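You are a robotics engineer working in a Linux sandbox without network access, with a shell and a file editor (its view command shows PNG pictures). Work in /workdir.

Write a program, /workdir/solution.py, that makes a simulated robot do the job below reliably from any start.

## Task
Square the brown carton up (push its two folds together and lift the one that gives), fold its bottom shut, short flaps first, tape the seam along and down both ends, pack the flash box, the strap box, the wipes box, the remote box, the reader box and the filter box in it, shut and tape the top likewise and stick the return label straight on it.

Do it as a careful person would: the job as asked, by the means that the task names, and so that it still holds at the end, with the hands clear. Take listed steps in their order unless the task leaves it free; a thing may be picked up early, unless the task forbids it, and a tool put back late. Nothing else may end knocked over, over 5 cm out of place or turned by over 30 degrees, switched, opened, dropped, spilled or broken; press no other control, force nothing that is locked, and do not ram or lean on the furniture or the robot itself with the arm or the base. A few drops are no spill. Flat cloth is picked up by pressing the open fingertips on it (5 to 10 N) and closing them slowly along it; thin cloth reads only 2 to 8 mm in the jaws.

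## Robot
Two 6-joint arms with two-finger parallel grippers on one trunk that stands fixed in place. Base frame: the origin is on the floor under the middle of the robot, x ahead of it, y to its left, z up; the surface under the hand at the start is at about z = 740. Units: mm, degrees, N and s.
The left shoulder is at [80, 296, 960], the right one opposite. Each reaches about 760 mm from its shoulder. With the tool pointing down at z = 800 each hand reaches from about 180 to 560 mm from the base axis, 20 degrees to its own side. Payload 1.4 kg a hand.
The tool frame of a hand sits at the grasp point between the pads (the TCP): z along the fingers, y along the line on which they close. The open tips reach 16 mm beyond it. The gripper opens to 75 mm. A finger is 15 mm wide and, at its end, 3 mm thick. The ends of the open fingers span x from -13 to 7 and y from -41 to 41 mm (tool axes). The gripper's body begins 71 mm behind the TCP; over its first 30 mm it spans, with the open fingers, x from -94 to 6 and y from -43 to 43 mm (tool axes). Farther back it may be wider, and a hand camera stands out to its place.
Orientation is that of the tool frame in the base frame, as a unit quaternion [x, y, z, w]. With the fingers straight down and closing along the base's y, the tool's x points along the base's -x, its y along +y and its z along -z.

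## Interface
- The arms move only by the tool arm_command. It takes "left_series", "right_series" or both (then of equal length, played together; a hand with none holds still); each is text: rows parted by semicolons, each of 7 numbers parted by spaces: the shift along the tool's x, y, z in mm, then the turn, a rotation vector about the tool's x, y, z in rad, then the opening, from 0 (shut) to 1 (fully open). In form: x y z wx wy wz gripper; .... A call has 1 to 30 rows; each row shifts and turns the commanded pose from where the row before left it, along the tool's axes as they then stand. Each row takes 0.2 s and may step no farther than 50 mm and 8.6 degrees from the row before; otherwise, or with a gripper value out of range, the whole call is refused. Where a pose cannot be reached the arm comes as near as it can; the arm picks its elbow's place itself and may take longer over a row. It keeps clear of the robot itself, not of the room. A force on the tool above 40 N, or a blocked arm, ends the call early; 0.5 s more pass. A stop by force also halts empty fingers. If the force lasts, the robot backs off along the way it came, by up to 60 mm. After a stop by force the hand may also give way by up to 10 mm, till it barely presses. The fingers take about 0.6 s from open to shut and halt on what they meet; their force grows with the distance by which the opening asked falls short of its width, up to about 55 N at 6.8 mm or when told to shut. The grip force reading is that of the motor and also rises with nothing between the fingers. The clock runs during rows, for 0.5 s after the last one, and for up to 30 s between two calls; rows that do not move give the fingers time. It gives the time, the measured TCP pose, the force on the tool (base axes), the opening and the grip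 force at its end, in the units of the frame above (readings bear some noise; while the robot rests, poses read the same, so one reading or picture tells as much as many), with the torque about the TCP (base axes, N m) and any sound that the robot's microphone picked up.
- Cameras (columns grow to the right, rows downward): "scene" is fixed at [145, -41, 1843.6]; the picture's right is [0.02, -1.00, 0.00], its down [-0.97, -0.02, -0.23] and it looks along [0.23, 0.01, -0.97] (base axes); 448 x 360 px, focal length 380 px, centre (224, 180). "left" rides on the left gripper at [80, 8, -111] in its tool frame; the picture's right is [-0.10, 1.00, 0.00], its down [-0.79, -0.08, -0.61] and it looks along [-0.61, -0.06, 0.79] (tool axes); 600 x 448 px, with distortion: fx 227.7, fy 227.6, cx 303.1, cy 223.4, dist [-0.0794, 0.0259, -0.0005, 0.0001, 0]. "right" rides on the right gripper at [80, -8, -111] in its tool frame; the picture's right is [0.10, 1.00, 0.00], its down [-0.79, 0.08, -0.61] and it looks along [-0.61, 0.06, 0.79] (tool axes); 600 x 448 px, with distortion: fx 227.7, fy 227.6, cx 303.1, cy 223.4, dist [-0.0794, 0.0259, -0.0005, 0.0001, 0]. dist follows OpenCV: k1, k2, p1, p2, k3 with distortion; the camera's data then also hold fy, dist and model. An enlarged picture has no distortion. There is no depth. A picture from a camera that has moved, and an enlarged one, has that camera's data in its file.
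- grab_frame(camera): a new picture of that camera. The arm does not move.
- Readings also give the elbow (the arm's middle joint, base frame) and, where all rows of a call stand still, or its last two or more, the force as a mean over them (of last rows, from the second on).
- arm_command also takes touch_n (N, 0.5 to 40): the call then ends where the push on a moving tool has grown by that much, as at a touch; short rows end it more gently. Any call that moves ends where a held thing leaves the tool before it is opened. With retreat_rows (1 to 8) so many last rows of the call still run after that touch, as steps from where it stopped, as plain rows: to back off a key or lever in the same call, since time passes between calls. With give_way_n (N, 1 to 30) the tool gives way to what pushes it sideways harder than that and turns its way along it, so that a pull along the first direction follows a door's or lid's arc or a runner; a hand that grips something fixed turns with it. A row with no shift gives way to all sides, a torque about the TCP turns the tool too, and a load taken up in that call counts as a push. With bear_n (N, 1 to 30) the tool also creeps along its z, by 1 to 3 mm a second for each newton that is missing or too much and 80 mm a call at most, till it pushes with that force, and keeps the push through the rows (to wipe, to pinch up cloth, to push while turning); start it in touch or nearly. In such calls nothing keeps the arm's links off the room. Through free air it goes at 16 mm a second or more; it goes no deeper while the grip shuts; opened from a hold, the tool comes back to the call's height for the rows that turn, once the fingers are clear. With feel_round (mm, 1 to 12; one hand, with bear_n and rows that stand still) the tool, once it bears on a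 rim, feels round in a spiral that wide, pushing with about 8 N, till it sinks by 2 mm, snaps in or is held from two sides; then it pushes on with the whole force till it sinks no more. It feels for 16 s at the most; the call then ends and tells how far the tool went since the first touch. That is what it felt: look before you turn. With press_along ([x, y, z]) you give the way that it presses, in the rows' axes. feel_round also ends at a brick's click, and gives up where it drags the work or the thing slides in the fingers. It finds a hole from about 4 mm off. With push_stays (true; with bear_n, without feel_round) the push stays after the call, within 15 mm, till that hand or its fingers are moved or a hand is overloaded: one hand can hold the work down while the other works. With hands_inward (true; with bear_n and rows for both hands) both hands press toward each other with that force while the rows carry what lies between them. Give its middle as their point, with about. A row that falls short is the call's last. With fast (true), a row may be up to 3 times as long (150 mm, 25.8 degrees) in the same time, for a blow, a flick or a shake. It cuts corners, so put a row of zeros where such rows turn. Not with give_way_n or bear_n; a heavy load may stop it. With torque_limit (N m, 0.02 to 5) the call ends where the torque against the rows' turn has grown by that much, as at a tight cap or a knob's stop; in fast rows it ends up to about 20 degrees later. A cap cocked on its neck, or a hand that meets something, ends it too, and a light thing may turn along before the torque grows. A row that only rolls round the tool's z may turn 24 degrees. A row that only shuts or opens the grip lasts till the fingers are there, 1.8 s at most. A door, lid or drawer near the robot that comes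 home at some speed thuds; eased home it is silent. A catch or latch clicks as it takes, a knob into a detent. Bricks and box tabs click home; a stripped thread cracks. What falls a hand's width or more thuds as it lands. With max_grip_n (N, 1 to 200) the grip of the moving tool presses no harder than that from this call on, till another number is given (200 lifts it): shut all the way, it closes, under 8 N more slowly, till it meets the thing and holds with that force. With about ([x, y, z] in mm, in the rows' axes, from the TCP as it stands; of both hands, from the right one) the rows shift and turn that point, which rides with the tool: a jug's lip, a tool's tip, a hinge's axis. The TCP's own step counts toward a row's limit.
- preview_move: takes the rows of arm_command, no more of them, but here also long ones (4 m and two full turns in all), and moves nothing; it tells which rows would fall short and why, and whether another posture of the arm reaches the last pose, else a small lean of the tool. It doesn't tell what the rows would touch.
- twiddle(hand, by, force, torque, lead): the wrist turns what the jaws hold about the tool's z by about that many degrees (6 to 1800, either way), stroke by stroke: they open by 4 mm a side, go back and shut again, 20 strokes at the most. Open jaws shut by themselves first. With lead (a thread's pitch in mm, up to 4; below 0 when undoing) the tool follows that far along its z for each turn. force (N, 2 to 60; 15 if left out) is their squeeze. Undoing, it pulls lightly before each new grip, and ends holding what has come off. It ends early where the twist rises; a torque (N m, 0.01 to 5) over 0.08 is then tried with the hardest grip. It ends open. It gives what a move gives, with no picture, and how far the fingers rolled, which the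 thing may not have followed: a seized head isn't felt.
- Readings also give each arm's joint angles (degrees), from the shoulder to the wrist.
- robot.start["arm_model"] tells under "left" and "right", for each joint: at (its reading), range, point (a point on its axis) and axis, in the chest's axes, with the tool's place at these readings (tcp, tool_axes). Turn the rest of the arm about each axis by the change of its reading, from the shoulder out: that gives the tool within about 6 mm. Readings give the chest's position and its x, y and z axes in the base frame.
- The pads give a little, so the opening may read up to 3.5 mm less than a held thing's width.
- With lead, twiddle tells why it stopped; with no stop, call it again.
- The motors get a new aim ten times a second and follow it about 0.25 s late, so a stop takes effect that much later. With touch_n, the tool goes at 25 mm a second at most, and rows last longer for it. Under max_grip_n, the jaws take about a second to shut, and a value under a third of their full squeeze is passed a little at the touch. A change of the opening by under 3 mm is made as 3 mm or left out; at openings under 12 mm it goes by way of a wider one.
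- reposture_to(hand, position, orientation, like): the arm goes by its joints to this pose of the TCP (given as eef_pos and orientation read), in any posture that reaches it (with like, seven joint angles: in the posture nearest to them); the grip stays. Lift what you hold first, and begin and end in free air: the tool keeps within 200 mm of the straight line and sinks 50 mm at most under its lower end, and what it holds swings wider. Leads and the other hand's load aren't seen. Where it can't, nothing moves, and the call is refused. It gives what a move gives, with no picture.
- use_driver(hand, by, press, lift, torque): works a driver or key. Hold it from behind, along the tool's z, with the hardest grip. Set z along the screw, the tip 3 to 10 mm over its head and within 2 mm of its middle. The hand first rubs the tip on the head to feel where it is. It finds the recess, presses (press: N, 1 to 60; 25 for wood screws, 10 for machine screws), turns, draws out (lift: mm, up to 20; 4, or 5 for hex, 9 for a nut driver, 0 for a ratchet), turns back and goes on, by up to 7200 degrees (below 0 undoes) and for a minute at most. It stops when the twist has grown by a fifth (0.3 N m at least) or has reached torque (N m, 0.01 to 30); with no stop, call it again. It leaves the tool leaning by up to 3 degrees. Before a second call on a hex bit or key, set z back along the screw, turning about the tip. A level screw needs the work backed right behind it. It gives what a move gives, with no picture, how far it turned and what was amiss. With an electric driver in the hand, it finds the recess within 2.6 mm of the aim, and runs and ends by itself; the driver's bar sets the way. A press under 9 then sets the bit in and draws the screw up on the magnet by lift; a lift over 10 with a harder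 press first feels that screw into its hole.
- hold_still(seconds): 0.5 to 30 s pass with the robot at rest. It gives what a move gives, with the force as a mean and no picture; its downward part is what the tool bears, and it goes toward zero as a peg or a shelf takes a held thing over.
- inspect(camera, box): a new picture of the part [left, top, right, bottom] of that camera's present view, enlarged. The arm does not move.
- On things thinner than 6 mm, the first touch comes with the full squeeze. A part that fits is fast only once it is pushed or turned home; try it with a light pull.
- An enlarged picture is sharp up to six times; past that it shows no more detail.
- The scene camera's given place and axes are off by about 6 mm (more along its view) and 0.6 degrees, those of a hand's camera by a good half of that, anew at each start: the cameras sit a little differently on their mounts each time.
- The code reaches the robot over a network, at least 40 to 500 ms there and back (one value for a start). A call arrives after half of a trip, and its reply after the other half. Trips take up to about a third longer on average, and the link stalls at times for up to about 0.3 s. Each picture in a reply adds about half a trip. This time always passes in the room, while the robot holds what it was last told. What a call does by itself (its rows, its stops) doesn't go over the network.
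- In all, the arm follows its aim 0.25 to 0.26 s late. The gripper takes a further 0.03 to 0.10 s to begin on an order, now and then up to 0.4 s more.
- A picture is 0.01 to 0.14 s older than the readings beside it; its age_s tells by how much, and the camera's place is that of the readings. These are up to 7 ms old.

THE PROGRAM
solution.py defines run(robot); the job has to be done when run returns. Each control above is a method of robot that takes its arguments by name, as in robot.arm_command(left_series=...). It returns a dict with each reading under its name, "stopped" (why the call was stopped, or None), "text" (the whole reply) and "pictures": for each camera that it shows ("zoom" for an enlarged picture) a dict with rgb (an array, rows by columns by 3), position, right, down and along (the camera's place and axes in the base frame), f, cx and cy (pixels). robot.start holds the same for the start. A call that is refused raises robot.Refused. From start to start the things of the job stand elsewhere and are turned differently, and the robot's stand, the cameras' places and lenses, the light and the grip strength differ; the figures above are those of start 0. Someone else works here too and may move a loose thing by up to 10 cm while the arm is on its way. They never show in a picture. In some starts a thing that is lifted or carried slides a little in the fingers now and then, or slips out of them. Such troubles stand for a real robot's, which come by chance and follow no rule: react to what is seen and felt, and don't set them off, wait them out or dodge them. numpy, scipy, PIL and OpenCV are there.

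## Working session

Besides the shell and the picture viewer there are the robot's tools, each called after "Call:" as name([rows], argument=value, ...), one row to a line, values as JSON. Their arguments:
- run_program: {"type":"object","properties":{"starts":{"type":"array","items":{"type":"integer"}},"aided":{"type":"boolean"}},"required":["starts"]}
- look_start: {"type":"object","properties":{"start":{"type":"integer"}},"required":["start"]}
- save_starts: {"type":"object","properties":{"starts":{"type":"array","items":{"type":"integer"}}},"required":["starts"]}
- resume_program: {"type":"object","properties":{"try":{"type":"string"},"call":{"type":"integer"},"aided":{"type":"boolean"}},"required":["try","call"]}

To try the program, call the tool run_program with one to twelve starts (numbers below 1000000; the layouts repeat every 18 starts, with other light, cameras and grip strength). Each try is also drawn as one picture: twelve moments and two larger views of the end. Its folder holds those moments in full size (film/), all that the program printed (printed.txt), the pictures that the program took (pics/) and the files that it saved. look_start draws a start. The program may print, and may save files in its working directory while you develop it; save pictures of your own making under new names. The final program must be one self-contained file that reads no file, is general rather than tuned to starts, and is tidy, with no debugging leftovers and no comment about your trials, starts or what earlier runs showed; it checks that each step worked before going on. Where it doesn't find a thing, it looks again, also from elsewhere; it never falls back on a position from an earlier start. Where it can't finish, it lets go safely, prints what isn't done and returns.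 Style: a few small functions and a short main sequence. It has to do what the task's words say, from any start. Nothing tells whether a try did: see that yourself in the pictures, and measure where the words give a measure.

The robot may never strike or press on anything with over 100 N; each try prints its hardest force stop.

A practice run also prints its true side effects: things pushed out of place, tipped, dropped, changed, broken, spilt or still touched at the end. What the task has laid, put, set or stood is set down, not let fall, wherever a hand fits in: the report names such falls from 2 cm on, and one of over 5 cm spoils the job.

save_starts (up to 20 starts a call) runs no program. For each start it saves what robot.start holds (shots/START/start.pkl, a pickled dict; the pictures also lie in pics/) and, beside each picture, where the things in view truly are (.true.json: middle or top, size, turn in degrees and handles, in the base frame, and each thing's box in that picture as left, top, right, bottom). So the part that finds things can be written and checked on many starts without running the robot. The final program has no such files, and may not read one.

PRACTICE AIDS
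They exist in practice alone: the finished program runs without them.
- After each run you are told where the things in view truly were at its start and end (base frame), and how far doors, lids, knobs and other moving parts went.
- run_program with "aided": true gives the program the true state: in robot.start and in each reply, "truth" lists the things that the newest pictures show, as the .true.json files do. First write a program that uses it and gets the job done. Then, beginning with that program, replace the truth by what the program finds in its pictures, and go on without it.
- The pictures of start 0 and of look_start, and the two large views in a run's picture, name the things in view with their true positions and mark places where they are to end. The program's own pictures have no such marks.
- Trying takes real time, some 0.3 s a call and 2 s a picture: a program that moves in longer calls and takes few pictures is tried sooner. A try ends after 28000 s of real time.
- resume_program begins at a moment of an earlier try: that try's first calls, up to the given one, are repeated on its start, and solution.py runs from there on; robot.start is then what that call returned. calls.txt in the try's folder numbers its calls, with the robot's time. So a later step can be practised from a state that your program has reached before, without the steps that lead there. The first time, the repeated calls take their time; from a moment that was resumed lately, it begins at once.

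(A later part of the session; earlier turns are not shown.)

```bash
cd /workdir; cat src/9_job.py
```

```text
# ---------------------------------------------------------------- the job

TO_FOLD, SEALED = carton(UPRIGHT, OPEN, SHUT), carton(UPRIGHT, SHUT, SHUT)
SHEARS = 0, 20, 28, 36, 48, 60, 72, 90


class Job(Planner):
    """The steps of the job. Each looks first at how things stand, so it can be begun anew."""

    def __init__(self, robot):
        super().__init__(robot)
        self.home, self.again = None, False

    def middle(self, x, yaw):
        """A place for the carton between the tray and the tape gun, at least x ahead."""
        gun = self.home or self.places[GUN.name]
        return Place(max(x, self.places['table'].x + 90), (self.places['tray'].y + gun.y) / 4, yaw)

    def flat_place(self):
        return Place(max(410, self.places['table'].x + 130), min(self.places['tray'].y - 352, 90), 0)

    def expect(self, wanted, *others, why):
        self.find(wanted, *others)
        if self.forms[wanted.name] is not wanted and self.examine(wanted, *others) is not wanted:
            raise Failed(why)

    def form(self, usual, *others):
        """Looks at a thing before a step: it has its usual form at the first go, and any of these later on."""
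        if self.again:
            return self.examine(usual, *others)
        self.find(usual)
        return usual

    def prepare(self):
        self.calibrate()
        self.survey()
        for thing in TRAY, GUN, FEEDER, FLAT:
            self.find(thing)
        for box in BOXES:
            self.places[box.name] = self.places['tray']
            self.find(box)

    def take_gun_from_front(self):
        self.take(RIGHT, [GUN], lambda place, ahead=10: picking(RIGHT, GUN, from_front(ahead), place))
        self.home = self.home or self.places[GUN.name]

    def turn_gun(self):
        """Lays the gun down so that it can be gripped from behind."""
        self.take_gun_from_front()
        place = self.places[GUN.name]
        self.blocks['work'] = [Block(self.middle(400, 0), (-150, -170, 0), (150, 170, 790)),
                               Block(self.flat_place(), (-100, -272, 0), (50, 0, 790))]
        guesses = [Place(place.x + x, place.y + y, yaw).moved(-90) for x in (-50, 0, 60, 130, 220) for y in (-140, -70, 0)
                   for yaw in (-100, -80, 70, 90)]
        grasp, load, self.right.load = self.right.grasp, self.right.load, Load()
        park = self.station(GUN, guesses, lambda park: picking(RIGHT, GUN, FROM_BEHIND, park),
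                            lambda park: picking(RIGHT, GUN, grasp, park))
        self.right.load = load
        del self.blocks['work']
        self.lay(RIGHT, park)
        self.withdraw(RIGHT)

    def return_gun(self):
        self.take_gun_from_front()
        self.lay(RIGHT, self.home)
        self.withdraw(RIGHT)
        if self.find(GUN).apart(self.home) > 30:
            raise Failed('the tape gun is not back in its place')

    def lay_out(self):
        """Drags the flat carton to a place that suits the squaring, unless it lies well."""
        place = self.places['carton']
        if self.suit(FLAT, self.opening, place)[0] > 3:
            end = self.station(FLAT, [self.flat_place()], self.opening,
                               lambda end, ahead=20: dragging(place, end, ahead))
            self.do(*self.approach([FLAT], lambda place, ahead=20: dragging(place, end, ahead)))
            self.note(FLAT, end)
            self.withdraw()
            if self.find(FLAT).apart(end) > 45:
                raise Failed('the carton has not followed')

    def shear(self):
        return next(shear for shear in SHEARS if lying(shear) is self.forms['carton'])

    def opening(self, place, left=10, right=26):
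        return squaring(place, self.shear(), left, right)

    def square(self):
        forms = [lying(shear) for shear in SHEARS]
        if self.form(*forms) is FLAT:
            self.lay_out()
        if self.forms['carton'] is not lying():
            near, *rest, back = self.approach([self.forms['carton']], self.opening)
            rise = self.right.point(self.right.aim.at)[2] - TABLE - 1.3
            self.steer(RIGHT, [way.but(rise * Z) for way in near[RIGHT]], Z, 1 + self.shear() / 4)
            self.do(*rest)
            self.wait(2)
            self.do(back)
            self.note(lying(), Place(*self.right.point()[:2], self.places['carton'].yaw).moved(10, 110))
            self.withdraw()
            self.expect(*forms[::-1], why='the carton has not stayed square')

    def tip(self, kind, thing, after, guess, pitch, *plans):
        """Turns the carton by a quarter, to a place that suits the next plans."""
        if self.form(thing, after) is not thing:
            return
        place = self.places['carton']
        end = self.station(after, [guess], lambda end, pitch=pitch: tipping(kind, place, end, pitch), *plans)
        self.do(*self.approach([thing], lambda place, pitch=pitch: tipping(kind, place, end, pitch)))
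        self.note(after, end)
        self.withdraw()
        self.expect(after, thing, why='the carton has not turned')

    def fold_short_flaps(self, height, lower, deepest):
        forms = [carton(height, upper, lower) for upper in (HALF_SHUT, OPEN)]
        fold, back = self.approach(forms, lambda place, ahead=20: short_flaps(place, height + 46.5, deepest, ahead))
        self.do(fold)
        self.wait(12)
        self.do(back)
        self.withdraw()
        self.expect(*forms, why='the short flaps are not folded')

    def swivel(self, hand, thing, guess, *plans):
        """Drags the carton by a long flap to a place that suits the next plans."""
        z = thing.solids[0][1][2] - 16
        place = self.find(thing)
        roomy = thing._replace(solids=[*thing.solids, ((0, -30, 0), (170, 30, 900))]) if hand == LEFT else thing
        end = self.station(roomy, [guess], lambda end, ahead=45: swivelling(hand, place, end, z, ahead), *plans)
        if place.apart(end) < 20:
            return
        shut, *rest = self.approach([thing], lambda place, ahead=45: swivelling(hand, place, end, z, ahead))
        self.do(shut)
        if self.arms[hand].width < 1.2:
            raise Failed('the flap is not in the jaws')
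        self.do(*rest)
        self.note(thing, end)
        self.withdraw()
        if self.find(thing).apart(end) > 45:
            raise Failed('the carton has not followed')

    def shut_long_flaps(self, height, lower, plan):
        """Folds the long flaps, however they stand, and leaves the left hand on them."""
        stands, hinge = (HALF_SHUT, SHUT, *AJAR), height + 50.5
        upright, shut, *_ = forms = [carton(height, upper, lower) for upper in stands]
        form = self.form(*forms)
        left, _, right, _ = next(stand for stand, each in zip(stands, forms) if each is form)
        if form is upright:
            self.swivel(LEFT, upright, self.middle(450, -22), lambda place: plan(place, hinge, 0, 0),
                        lambda place: stroke(place, hinge + 2, FROM_BEHIND))
        elif form is shut:
            plan = holding
        for phase in self.approach([form], lambda place: plan(place, hinge, left, right)):
            self.do(phase)
            bearing = [arm for arm in self.arms.values() if arm.aim.force[2] < -10 and arm.aim.p[2] > hinge]
            if any(abs(arm.point(arm.aim.at)[2] - hinge) > 14 for arm in bearing):
                raise Failed('the long flaps do not shut')
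        self.note(shut, self.places['carton'])

    def seal(self, height, lower, plan):
        """Shuts the long flaps and tapes the seam."""
        shut = carton(height, SHUT, lower)
        self.shut_long_flaps(height, lower, plan)
        self.take(RIGHT, [GUN], lambda place: picking(RIGHT, GUN, FROM_BEHIND, place), [RIGHT])
        place = self.find(shut, near=[LEFT], free=())
        self.travel(RIGHT, *stroke(place, height + 52.5, self.right.grasp)[0][RIGHT])
        self.check_grasp(RIGHT)
        self.heard = ''
        self.do(*stroke(place, height + 52.5, self.right.grasp)[:3])
        play = np.clip(END - 4 - place.local(self.right.point(self.right.aim.at))[0], 0, 25)
        self.do(*stroke(place, height + 52.5, self.right.grasp, play)[3:])
        strips = [strip.count('rip') for strip in self.heard.split('snap')]
        self.attempt(Job.lay_gun)
        if max(strips[:-1], default=0) < 15:
            raise Failed('the tape has not gone on in one strip')
        self.expect(shut, carton(height, AJAR[0], lower), why='the tape does not hold')

    def lay_gun(self):
        self.withdraw(LEFT)
        if self.right.held:
            self.lay(RIGHT, self.places[GUN.name])
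        self.withdraw(RIGHT)

    def in_carton(self, forms):
        """Tells whether a box was last over the carton and is not to be seen beside it."""
        (room,), place = self.blocks['carton'], self.places['carton']
        if room.distance(self.places[forms[0].name].at(0, 0, UPRIGHT)) > 30:
            return False
        view = self.view(around(room.corners(), 130))
        beside = [guess for guess in self.guesses(forms[0], view, place, 240)
                  if room.distance(guess.at(0, 0, UPRIGHT)) > 10]
        found = self.spot(forms, [view], beside)
        if found:
            self.note(*found)
        else:
            self.forget(forms[0].name)
        return not found

    def take_box(self, forms, berth):
        self.take(LEFT, forms, lambda place, ahead=berth.take: picking(LEFT, forms[0], from_above(forms[0], ahead), place))

    def take_box_anew(self, berth):
        """Sets the held box on a free place at the tray's far end, where the hand can lean more, and takes it again."""
        box, tray = self.left.held, self.places['tray'].facing(0)
        others = [block for other in BOXES for block in self.blocks.get(other.name, ())]
        free = [spot for spot in (tray.moved(100, -42), tray.moved(100, 42))
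                if all(block.distance(spot.at(x, 0, TABLE + 10)) > 45 for block in others for x in (-10, 30))]
        if free:
            self.lay(LEFT, min(free, key=self.places[box.name].apart))
            self.withdraw(LEFT)
            self.take_box([box], berth)

    def pack(self, number):
        box, berth = BOXES[number], BERTHS[number]
        forms = [box, on_its_side(box)] if self.again else [box]
        if self.in_carton(forms):
            return
        self.take_box(forms, berth)
        if self.left.grasp.ahead < 7:
            self.take_box_anew(berth)
        self.hover(box_drop(self.left.held, berth, self.places['carton'], self.left.grasp)[0])
        self.check_grasp(LEFT)
        place = self.find(TO_FOLD, near=[LEFT], free=[RIGHT])
        hover, lower, let_go, back = box_drop(self.left.held, berth, place, self.left.grasp)
        self.do(hover, lower)
        self.wait()
        if self.left.point(ZERO)[2] > self.left.aim.tcp[2] + 17:
            self.do(dict(left=[way.but(grip=0) for way in back[LEFT]]))
            raise Failed(f'the {box.name} does not go down')
        self.left.carry()
        self.places[box.name] = place
        self.do(let_go, back)
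        self.withdraw()
        if not self.in_carton(forms):
            raise Failed(f'the {box.name} is not in the carton')

    def shift(self):
        self.blocks['home'] = [Block(self.home, *solid) for solid in GUN.solids]
        self.tip(SHIFT, SEALED, SEALED, self.middle(410, 25), 25, lambda place: label_stick(place))
        self.forget('home')

    def take_label(self):
        for phase in self.approach([FEEDER], label_pick):
            self.move(**phase)
        if self.right.width < .15 and self.stays(FEEDER.name, ()):
            raise Failed('the label is still on its feeder')
        self.right.carry(HELD_LABEL, LABEL_GRASP)

    def stick_label(self):
        if self.right.held:
            self.hover(label_stick(self.find(SEALED, free=[LEFT]), self.right.grasp)[0])
            self.check_grasp(RIGHT, [LEFT])
            *lay, press = label_stick(self.find(SEALED, near=[LEFT], free=[LEFT]), self.right.grasp)
            self.hover(lay[0])
            self.right.carry()
            self.do(*lay)
            self.withdraw(RIGHT)
            self.do(press)
            self.withdraw()
        spot = self.note(STUCK_LABEL, label_spot(self.find(SEALED)))
        if self.find(STUCK_LABEL).apart(spot) > 25:
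            raise Failed('the label is not straight on the carton')

    def stand_up(self):
        def hug(place, pitch=64):
            return tipping(STAND_UP, place, place.moved(yaw=-90), pitch)[:3]

        if self.suit(lying(), hug, self.find(lying()))[0] > 2:
            self.tip(CARRY, lying(), lying(), self.middle(400, 0), 25, hug)
        self.tip(STAND_UP, lying(), carton(UPSIDE_DOWN), self.middle(330, -90), 62,
                 lambda place, ahead=20: short_flaps(place, UPSIDE_DOWN + 46.5, {1: 138, -1: 138}, ahead))

    def shut_bottom(self):
        self.fold_short_flaps(UPSIDE_DOWN, OPEN, {1: 138, -1: 138})

    def tape_bottom(self):
        self.seal(UPSIDE_DOWN, OPEN, bottom_flaps)

    def flip_once(self):
        self.tip(FIRST_FLIP, carton(UPSIDE_DOWN, SHUT), ON_END, self.middle(405, 0), 69,
                 lambda place, pitch=64: tipping(SECOND_FLIP, place, place, pitch))

    def flip_again(self):
        self.tip(SECOND_FLIP, ON_END, TO_FOLD, self.middle(400, 0), 64,
                 lambda place: [phase for box, berth in zip(BOXES[:4], BERTHS)
                                for phase in box_drop(box, berth, place, from_above(box, 20))[:2]])

    def turn_between(self):
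        self.swivel(RIGHT, TO_FOLD, self.middle(385, 90),
                    lambda place: box_drop(BOXES[4], BERTHS[4], place.moved(yaw=-180), from_above(BOXES[4], 20)),
                    lambda place, ahead=20: short_flaps(place.moved(yaw=-180), UPRIGHT + 46.5, {1: 100, -1: 145}, ahead))
        self.note(TO_FOLD, self.places['carton'].moved(yaw=-180))

    def shut_top(self):
        self.fold_short_flaps(UPRIGHT, SHUT, {1: 100, -1: 145})

    def tape_top(self):
        self.seal(UPRIGHT, SHUT, top_flaps)

    def give_up(self):
        """Sets down what the hands hold, the label on its feeder."""
        self.recover()
        if self.right.held:
            *_, (above,), (held,), peel = (phase[RIGHT] for phase in label_pick(self.places[FEEDER.name]))
            self.travel(RIGHT, peel[-1])
            self.right.carry()
            self.go(RIGHT, held, above, above.but(-40 * above.R[:, 2]))
            self.withdraw()

    def attempt(self, step, *arguments):
        """Does a step, and begins it anew a few times if it fails."""
        for tries_left in range(3, -1, -1):
            self.again = tries_left < 3
            try:
                if self.again:
                    self.recover()
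                return step(self, *arguments)
            except (Failed, self.robot.Refused):
                if not tries_left:
                    raise


STEPS = [('find the things', Job.prepare), ('lay the tape gun ready', Job.turn_gun),
         ('square the carton up', Job.square), ('stand it on its top', Job.stand_up),
         ('fold the short bottom flaps', Job.shut_bottom), ('shut and tape the bottom', Job.tape_bottom),
         ('tip the carton on its end', Job.flip_once), ('stand it upright', Job.flip_again),
         *((f'pack the {box.name}', Job.pack, k) for k, box in enumerate(BOXES[:4])),
         ('turn the carton for packing', Job.turn_between),
         *((f'pack the {box.name}', Job.pack, k) for k, box in enumerate(BOXES[4:], 4)),
         ('fold the short top flaps', Job.shut_top), ('shut and tape the top', Job.tape_top),
         ('set the carton ready for the label', Job.shift), ('put the tape gun back', Job.return_gun),
         ('peel the label off', Job.take_label), ('stick the label on', Job.stick_label)]


def run(robot):
    job = Job(robot)
    for number, (_, *step) in enumerate(STEPS):
        try:
            job.attempt(*step)
        except (Failed, robot.Refused) as error:
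            with contextlib.suppress(Failed, robot.Refused):
                job.attempt(Job.give_up)
            print(f'Stopped, as {error}. Not done:', ', '.join(name for name, *_ in STEPS[number:]))
            return
```

```bash
cd /workdir; W=200 tools/ll 49 '=== stand_up' 40; echo; W=200 V='xxx' tools/ll 43 '=== shut_top' 140 | grep -v travel | sed -n '1,90p' | grep -E 'seal|FAIL|GRASP|>>|===' | cut -c1-330
```

```text
=== stand_up call 220 t=371.7 cpu 40 wall 329
%221 fold_short_flaps/approach/find scores [[8803], [21987]]
@221 fold_short_flaps/approach/find carton [289.3 77.8 -82.3] lw=82 in[303 87 911] -81.0
%227 fold_short_flaps/approach/find scores [[5900, 81713, 84553], [18217, 88932, 89305]]
@227 fold_short_flaps/approach/find carton [289.3 76.8 -79] lw=82 in[303 87 911] -81.0
#228 t=389.9 shut_bottom/fold_short_flaps/approach l p[261.2 220.3 1025.9] e[-0.2 -0.4 2.9] F[0.6 0.6 -0.4] w0.0 
#228 t=389.9 shut_bottom/fold_short_flaps/approach r p[318.1 -67 1023.7] e[0.9 -0.1 0.7] F[-0.6 0.2 -0.8] w0.0 
#229 t=392.8 shut_bottom/fold_short_flaps/approach l p[262.1 207.8 977.9] e[-1.8 -0.1 2.9] F[1.9 0.2 0.1] w0.0 
#229 t=392.8 shut_bottom/fold_short_flaps/approach r p[314.9 -55.5 978.1] e[0.2 -1.3 3.1] F[-2.1 -1.3 -1.2] w0.0 
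#234 t=401.4 shut_bottom/fold_short_flaps l p[285.9 130.8 904.3] e[9.4 -12.2 36.4] F[-3.5 9.2 23.1] w0.0 
#234 t=401.4 shut_bottom/fold_short_flaps r p[336.3 17 915.3] e[34.2 6.3 47.4] F[0 -8.1 17] w0.0 
FAIL do:1522 < fold_short_flaps:1738 < shut_bottom:1894 < attempt:1937 a hand was stopped
>> fbf=-5 lbf=5 in[294 174 912] -33.0
#236 t=403.1 recover l p[292.7 131.3 910.7] e[6.8 0.5 6.4] F[2.1 2.7 2.3] w9.6 
#237 t=405.8 recover l p[279.2 140.8 1038.5] e[-2.7 -0.3 1.7] F[-1.6 -0.2 -1] w10.0 
#238 t=407.3 recover r p[341.3 22.9 912.5] e[0.3 -0.3 -2] F[0.7 1.9 -0.2] w10.0 
#239 t=410.0 recover r p[338.1 12.2 1048] e[0.1 0.3 1.4] F[0.1 -0.3 -0.6] w10.0 
%244 fold_short_flaps/approach/find scores [[24349], [17434]]
%245 approach/find/seek scores [[38677], [27358]]
@245 fold_short_flaps/approach/find carton [383.6 141.4 -131.8] lw=30 in[387 216 744] -42.0
%252 fold_short_flaps/approach/find scores [[28372, 35249, 40525], [18150, 63369, 31034]]
?252 fold_short_flaps/approach/find carton rejected [347.1 169.4 -146.5] ['0.94/0.65', '0.97/0.36', '0.96/0.39']
%255 approach/find/seek scores [[25972, 64092, 26210], [17838, 58639, 21719]]
@255 fold_short_flaps/approach/find carton [353.3 183.9 -105] in[387 216 744] -42.0
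%261 fold_short_flaps/approach/find scores [[24048, 36548, 24061], [13523, 34797, 21477]]
?261 fold_short_flaps/approach/find carton rejected [336.8 193.9 -108] ['0.95/0.57', '0.96/0.39', '0.92/0.27']
%264 approach/find/seek scores [[34079, 36727, 22415], [20301, 35005, 22244]]
?264 approach/find/seek carton rejected [321.5 198.9 46.5] ['0.92/0.81', '0.93/0.40', '0.94/0.24']
%269 approach/find/seek scores [[37970], [26943]]
@269 fold_short_flaps/approach/find carton [383.5 141.9 -131.8] lw=30 in[387 216 744] -42.0
FAIL approach:1562 < fold_short_flaps:1737 < shut_bottom:1894 < attempt:1937 the carton cannot be reached
>> in[387 216 744] -42.0
%274 fold_short_flaps/approach/find scores [[38644], [27310]]
@274 fold_short_flaps/approach/find carton [383.5 140.4 -132.5] lw=30 in[387 216 744] -42.0
%281 fold_short_flaps/approach/find scores [[31587, 24539, 38361], [19227, 29079, 38180]]
%284 approach/find/seek scores [[26533, 60859, 27230], [16550, 60717, 20024]]
@284 fold_short_flaps/approach/find carton [353.6 180.2 -105.5] in[387 216 744] -42.0
%290 fold_short_flaps/approach/find scores [[23770, 39374, 23942], [14478, 36303, 22596]]
?290 fold_short_flaps/approach/find carton rejected [343.6 192.2 -104.5] ['0.94/0.57', '0.95/0.41', '0.91/0.28']
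%293 approach/find/seek scores [[33762, 37569, 21666], [20750, 36804, 20395]]

=== shut_top call 627 t=1150.2 cpu 83 wall 925
#640 t=1167.8 seal/shut_long_flaps/swivel l p[465.1 34.4 896.4] e[2.1 -1.7 4] F[-0.1 0.7 0.4] w2.6 
#641 t=1173.8 seal/shut_long_flaps/swivel l p[491.4 107.6 895.7] e[0.5 -0.6 3.3] F[0.8 1.6 3.8] w2.6 
#642 t=1175.1 seal/shut_long_flaps/swivel l p[490.9 107.4 894.1] e[-0.1 -0.7 1.7] F[0.4 -0.2 0.8] w49.9 
#643 t=1176.8 seal/shut_long_flaps/swivel l p[492.5 108 947.8] e[1.5 -0.2 -4.6] F[0.8 0 -0.2] w49.9 
@643 seal/shut_long_flaps/swivel carton [450 42.7 -22] 
#654 t=1194.3 seal/shut_long_flaps/approach l p[407.6 91.8 951.3] e[2.1 -2.5 -1.7] F[-1.1 0.8 -1.8] w0.0 
#654 t=1194.3 seal/shut_long_flaps/approach r p[383.9 -55.5 957.3] e[0.7 -1.6 -0.7] F[0.6 0.5 0.2] w61.9 
#655 t=1197.0 seal/shut_long_flaps/approach l p[408.2 92.7 905.7] e[2.7 -1.5 2.7] F[0.4 -0.5 0.2] w0.0 
#660 t=1202.9 tape_top/seal/shut_long_flaps l p[407.2 93.1 824.7] e[-5.5 2.2 -1.3] F[0.1 -0.1 17.4] w0.0 
#661 t=1205.5 tape_top/seal/shut_long_flaps r p[398.4 -21.6 901.2] e[-0.9 -2.1 2.2] F[-2 -1 -0.2] w61.9 
#662 t=1210.7 tape_top/seal/shut_long_flaps l p[405.4 89.9 824.9] e[-7.4 -0.9 -1.1] F[0.4 2.9 12.8] w0.0 
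#662 t=1210.7 tape_top/seal/shut_long_flaps r p[421.9 26.5 842.9] e[-19.1 -0.1 -1.6] F[-1.6 0.5 15.8] w62.6 
#663 t=1217.1 tape_top/seal/shut_long_flaps l p[484.3 154.4 961.2] e[2.6 -0.7 3.2] F[1.7 -1 1.8] w0.0 
#664 t=1219.6 tape_top/seal/shut_long_flaps l p[468.3 120.8 896.3] e[2.8 0.1 -2.7] F[2.1 0.3 -0.7] w0.0 
#665 t=1224.6 tape_top/seal/shut_long_flaps l p[441.8 77.1 845.6] e[20.1 7 1.1] F[2 2.7 8.6] w0.0 
#665 t=1224.6 tape_top/seal/shut_long_flaps r p[421.7 26.8 842.9] e[-19.3 0.2 -1.6] F[-4.1 -1.7 16.1] w62.6 
#666 t=1227.5 tape_top/seal/shut_long_flaps l p[417.5 53.3 844.5] e[13.7 4.7 -0.5] F[1 1.9 13.6] w0.0 
#667 t=1230.7 tape_top/seal/shut_long_flaps r p[421 -13.8 934.1] e[-0.4 1.2 -0.4] F[0.5 0.6 0.2] w61.9 
@667 tape_top/seal/shut_long_flaps carton [446 44.2 -25.2] 
#678 t=1247.0 seal/take/approach r p[353.7 -444.8 832.7] e[-0.7 0.2 2.6] F[-0.5 -0.7 -0.2] w60.5 
#679 t=1251.0 seal/take/approach r p[360.8 -436.3 753.6] e[1.6 -1.9 3.6] F[0.4 0.9 0.5] w60.5 
#683 t=1254.5 tape_top/seal/take r p[360.1 -435.1 753.4] e[0.9 -0.6 3.3] F[0.1 -0.2 0.3] w21.8 
#684 t=1257.0 tape_top/seal/take r p[356.9 -447.1 839.1] e[2.6 -2.1 -0.9] F[0.9 -0.4 -4.1] w21.8 
@687 tape_top/seal/find carton [446 49.7 -23.2] btf=90 ftf=90 lbf=90 ltf=90 lw=89 in[451 44 748] -24.0
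GRASP@692 tape gun [-1 -0 -0] [0 -0.7 0] true-was [-0.9 1.9 0.2] true-now [-0.8 2.7 1.1] tilt 91 age 0
#693 t=1270.7 tape_top/seal l p[417.3 53 845.3] e[13.6 0.4 0.3] F[2.4 1.3 13.5] w0.0 
#693 t=1270.7 tape_top/seal r p[591.9 -11.4 864.8] e[0.7 1.2 7.8] F[0.8 0.4 -3.4] w21.8 
#694 t=1272.4 tape_top/seal r p[574.1 -1.7 813.7] e[-0.6 3.8 9.7] F[-2.9 -0.4 -4.4] w21.8 
#695 t=1274.7 tape_top/seal l p[418.5 53.6 844.9] e[14.8 1 -0.1] F[-3.1 2.9 13.3] w0.0 {'heard': 'rip'} 
#695 t=1274.7 tape_top/seal r p[556.6 3.2 807.9] e[-1 1.4 3.9] F[10.1 -4.2 -3.2] w22.1 
#696 t=1281.6 tape_top/seal l p[417.6 53 845.6] e[13.9 0.3 0.6] F[2.2 0.2 12.4] w0.0 {'heard': 'rip, rip'} 
#696 t=1281.6 tape_top/seal r p[523.5 8.7 851.4] e[-10.5 -3.3 -5.1] F[1.2 -0.5 4] w21.8 
#697 t=1288.4 tape_top/seal l p[417.1 53.1 845.2] e[13.4 0.5 0.2] F[2.6 0.3 13.1] w0.0 {'heard': 'rip, rip, rip'} 
#697 t=1288.4 tape_top/seal r p[476.2 30.8 852.1] e[-0.8 -5.6 -4.4] F[1.4 1.6 2.2] w21.8 
#698 t=1289.5 tape_top/seal l p[417.1 53.1 845.2] e[13.4 0.5 0.2] F[2 1 12] w0.0 
#698 t=1289.5 tape_top/seal r p[473.5 32.1 851.6] e[-0.1 -5.7 -4.9] F[0.8 -0.6 2.4] w21.8 
#699 t=1293.7 tape_top/seal l p[448.7 104.1 844.3] e[1.4 0.6 -0.7] F[-2.2 2.9 14.5] w0.0 
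#700 t=1300.5 tape_top/seal l p[448.7 104.5 844.9] e[1.3 0.9 -0.1] F[-0.6 1.4 13.6] w0.0 {'heard': 'rip, rip, rip, rip'} 
#700 t=1300.5 tape_top/seal r p[392.1 68.1 854.1] e[-1.4 -4.2 -2.4] F[0.7 0.7 2.4] w21.8 
#701 t=1307.4 tape_top/seal l p[448.4 104.4 844.5] e[1.1 0.8 -0.5] F[-1.5 0.4 12.4] w0.0 {'heard': 'rip, rip'} 
#701 t=1307.4 tape_top/seal r p[328.6 105.7 845.5] e[-1.6 6.2 4.2] F[1 0.9 -4.3] w21.8 
#702 t=1311.6 tape_top/seal l p[446.1 105.6 841.7] e[-1.3 2 -3.3] F[3.4 -2.2 21.2] w0.0 {'heard': 'rip, rip'} 
#702 t=1311.6 tape_top/seal r p[345.5 87.5 804] e[11.1 -10.1 15] F[-6.6 2.5 -1.4] w21.8 
#703 t=1314.3 tape_top/seal r p[348.2 90 800.3] e[13.9 -7.7 11.3] F[-8.8 2.3 -4.6] w21.8 {'heard': 'snap'} 
#704 t=1316.2 tape_top/seal l p[448.7 103.9 844.8] e[1.4 0.3 -0.2] F[-2.5 2.1 12.1] w0.0 
#704 t=1316.2 tape_top/seal r p[315.2 111.3 798.8] e[-2.1 6.3 1.8] F[-0.6 -0.4 -5] w21.8 
#705 t=1319.2 tape_top/seal l p[473.3 155.8 915.3] e[2.3 -2.9 0.3] F[-3 -1.1 0.1] w0.0 
#705 t=1319.2 tape_top/seal r p[305.3 115.3 894.2] e[-2.8 6.4 -0.8] F[-0.5 -0.9 -5.9] w21.8 
GRASP@711 tape gun [-2.5 -0 1] [-0 4.5 -0] true-was [5.3 1 -5.4] true-now [4.4 -0.8 -3.2] tilt 7 age 0
#712 t=1337.0 seal/lay_gun/lay r p[361.8 -440.3 759.2] e[3.9 -3.1 4.2] F[-0.3 1.3 -2.8] w21.8 
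#713 t=1337.9 seal/lay_gun/lay r p[363.3 -438 756.5] e[5.3 -0.9 4.5] F[-1.1 -0.3 2.2] w21.8 
#714 t=1339.2 seal/lay_gun/lay r p[362.3 -438.3 756.3] e[4.3 -1.2 4.3] F[0 0.1 1] w59.8 
#715 t=1341.5 seal/lay_gun/lay r p[353.8 -448.6 829] e[1.9 1.6 -3] F[0 0.2 -0.3] w59.8 
@715 seal/lay_gun/lay tape gun [337.1 -482 65] off[-6.9 1 1]
FAIL seal:1795 < tape_top:1918 < attempt:1937 the tape has not gone on in one strip
>> in[451 44 748] -24.0
#731 t=1369.5 seal/shut_long_flaps/approach l p[409.2 48.7 934.7] e[3.4 -1.8 -0.3] F[0.3 0.5 -0.6] w0.0 
#732 t=1373.0 seal/shut_long_flaps/approach l p[411.4 48.3 865.8] e[5.6 -2.2 0.8] F[-0.2 0.2 0] w0.0 
#736 t=1376.8 tape_top/seal/shut_long_flaps l p[409.8 53.1 844.8] e[4.1 2.6 -0.2] F[-0.4 0.8 14.6] w0.0 
@736 tape_top/seal/shut_long_flaps carton [448 47.2 -23.8] 
#743 t=1385.2 seal/take/approach r p[357.4 -447.3 830.2] e[-0 1 0.2] F[-1.4 -0.5 -0.4] w60.2 
#744 t=1389.1 seal/take/approach r p[364.6 -438.7 750.9] e[2 -0.8 0.9] F[-0.5 -0.2 0.2] w60.2 
#748 t=1392.3 tape_top/seal/take r p[364.1 -437.6 751.5] e[1.6 0.3 1.4] F[-0.2 -0.2 2] w21.8 
#749 t=1394.8 tape_top/seal/take r p[362 -448.5 837.6] e[4.5 -0.2 -2.5] F[0 -0.1 -5.3] w21.8 
@752 tape_top/seal/find carton [446 48.2 -23.8] btf=90 ftf=90 lbf=90 ltf=90 lw=89 rtf=91 in[451 44 748] -24.0
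GRASP@757 tape gun [-2 -0 -0] [0 0 0] true-was [-0.5 2 0.1] true-now [-0.7 2.6 2] tilt 91 age 0
#758 t=1408.9 tape_top/seal l p[408.5 51.8 845.2] e[4.8 0.3 0.2] F[2 2.3 13.7] w0.0 
#758 t=1408.9 tape_top/seal r p[589.8 -14.2 862.8] e[-0.8 1.2 5.8] F[-0.4 -0.1 -5.4] w21.8 
```

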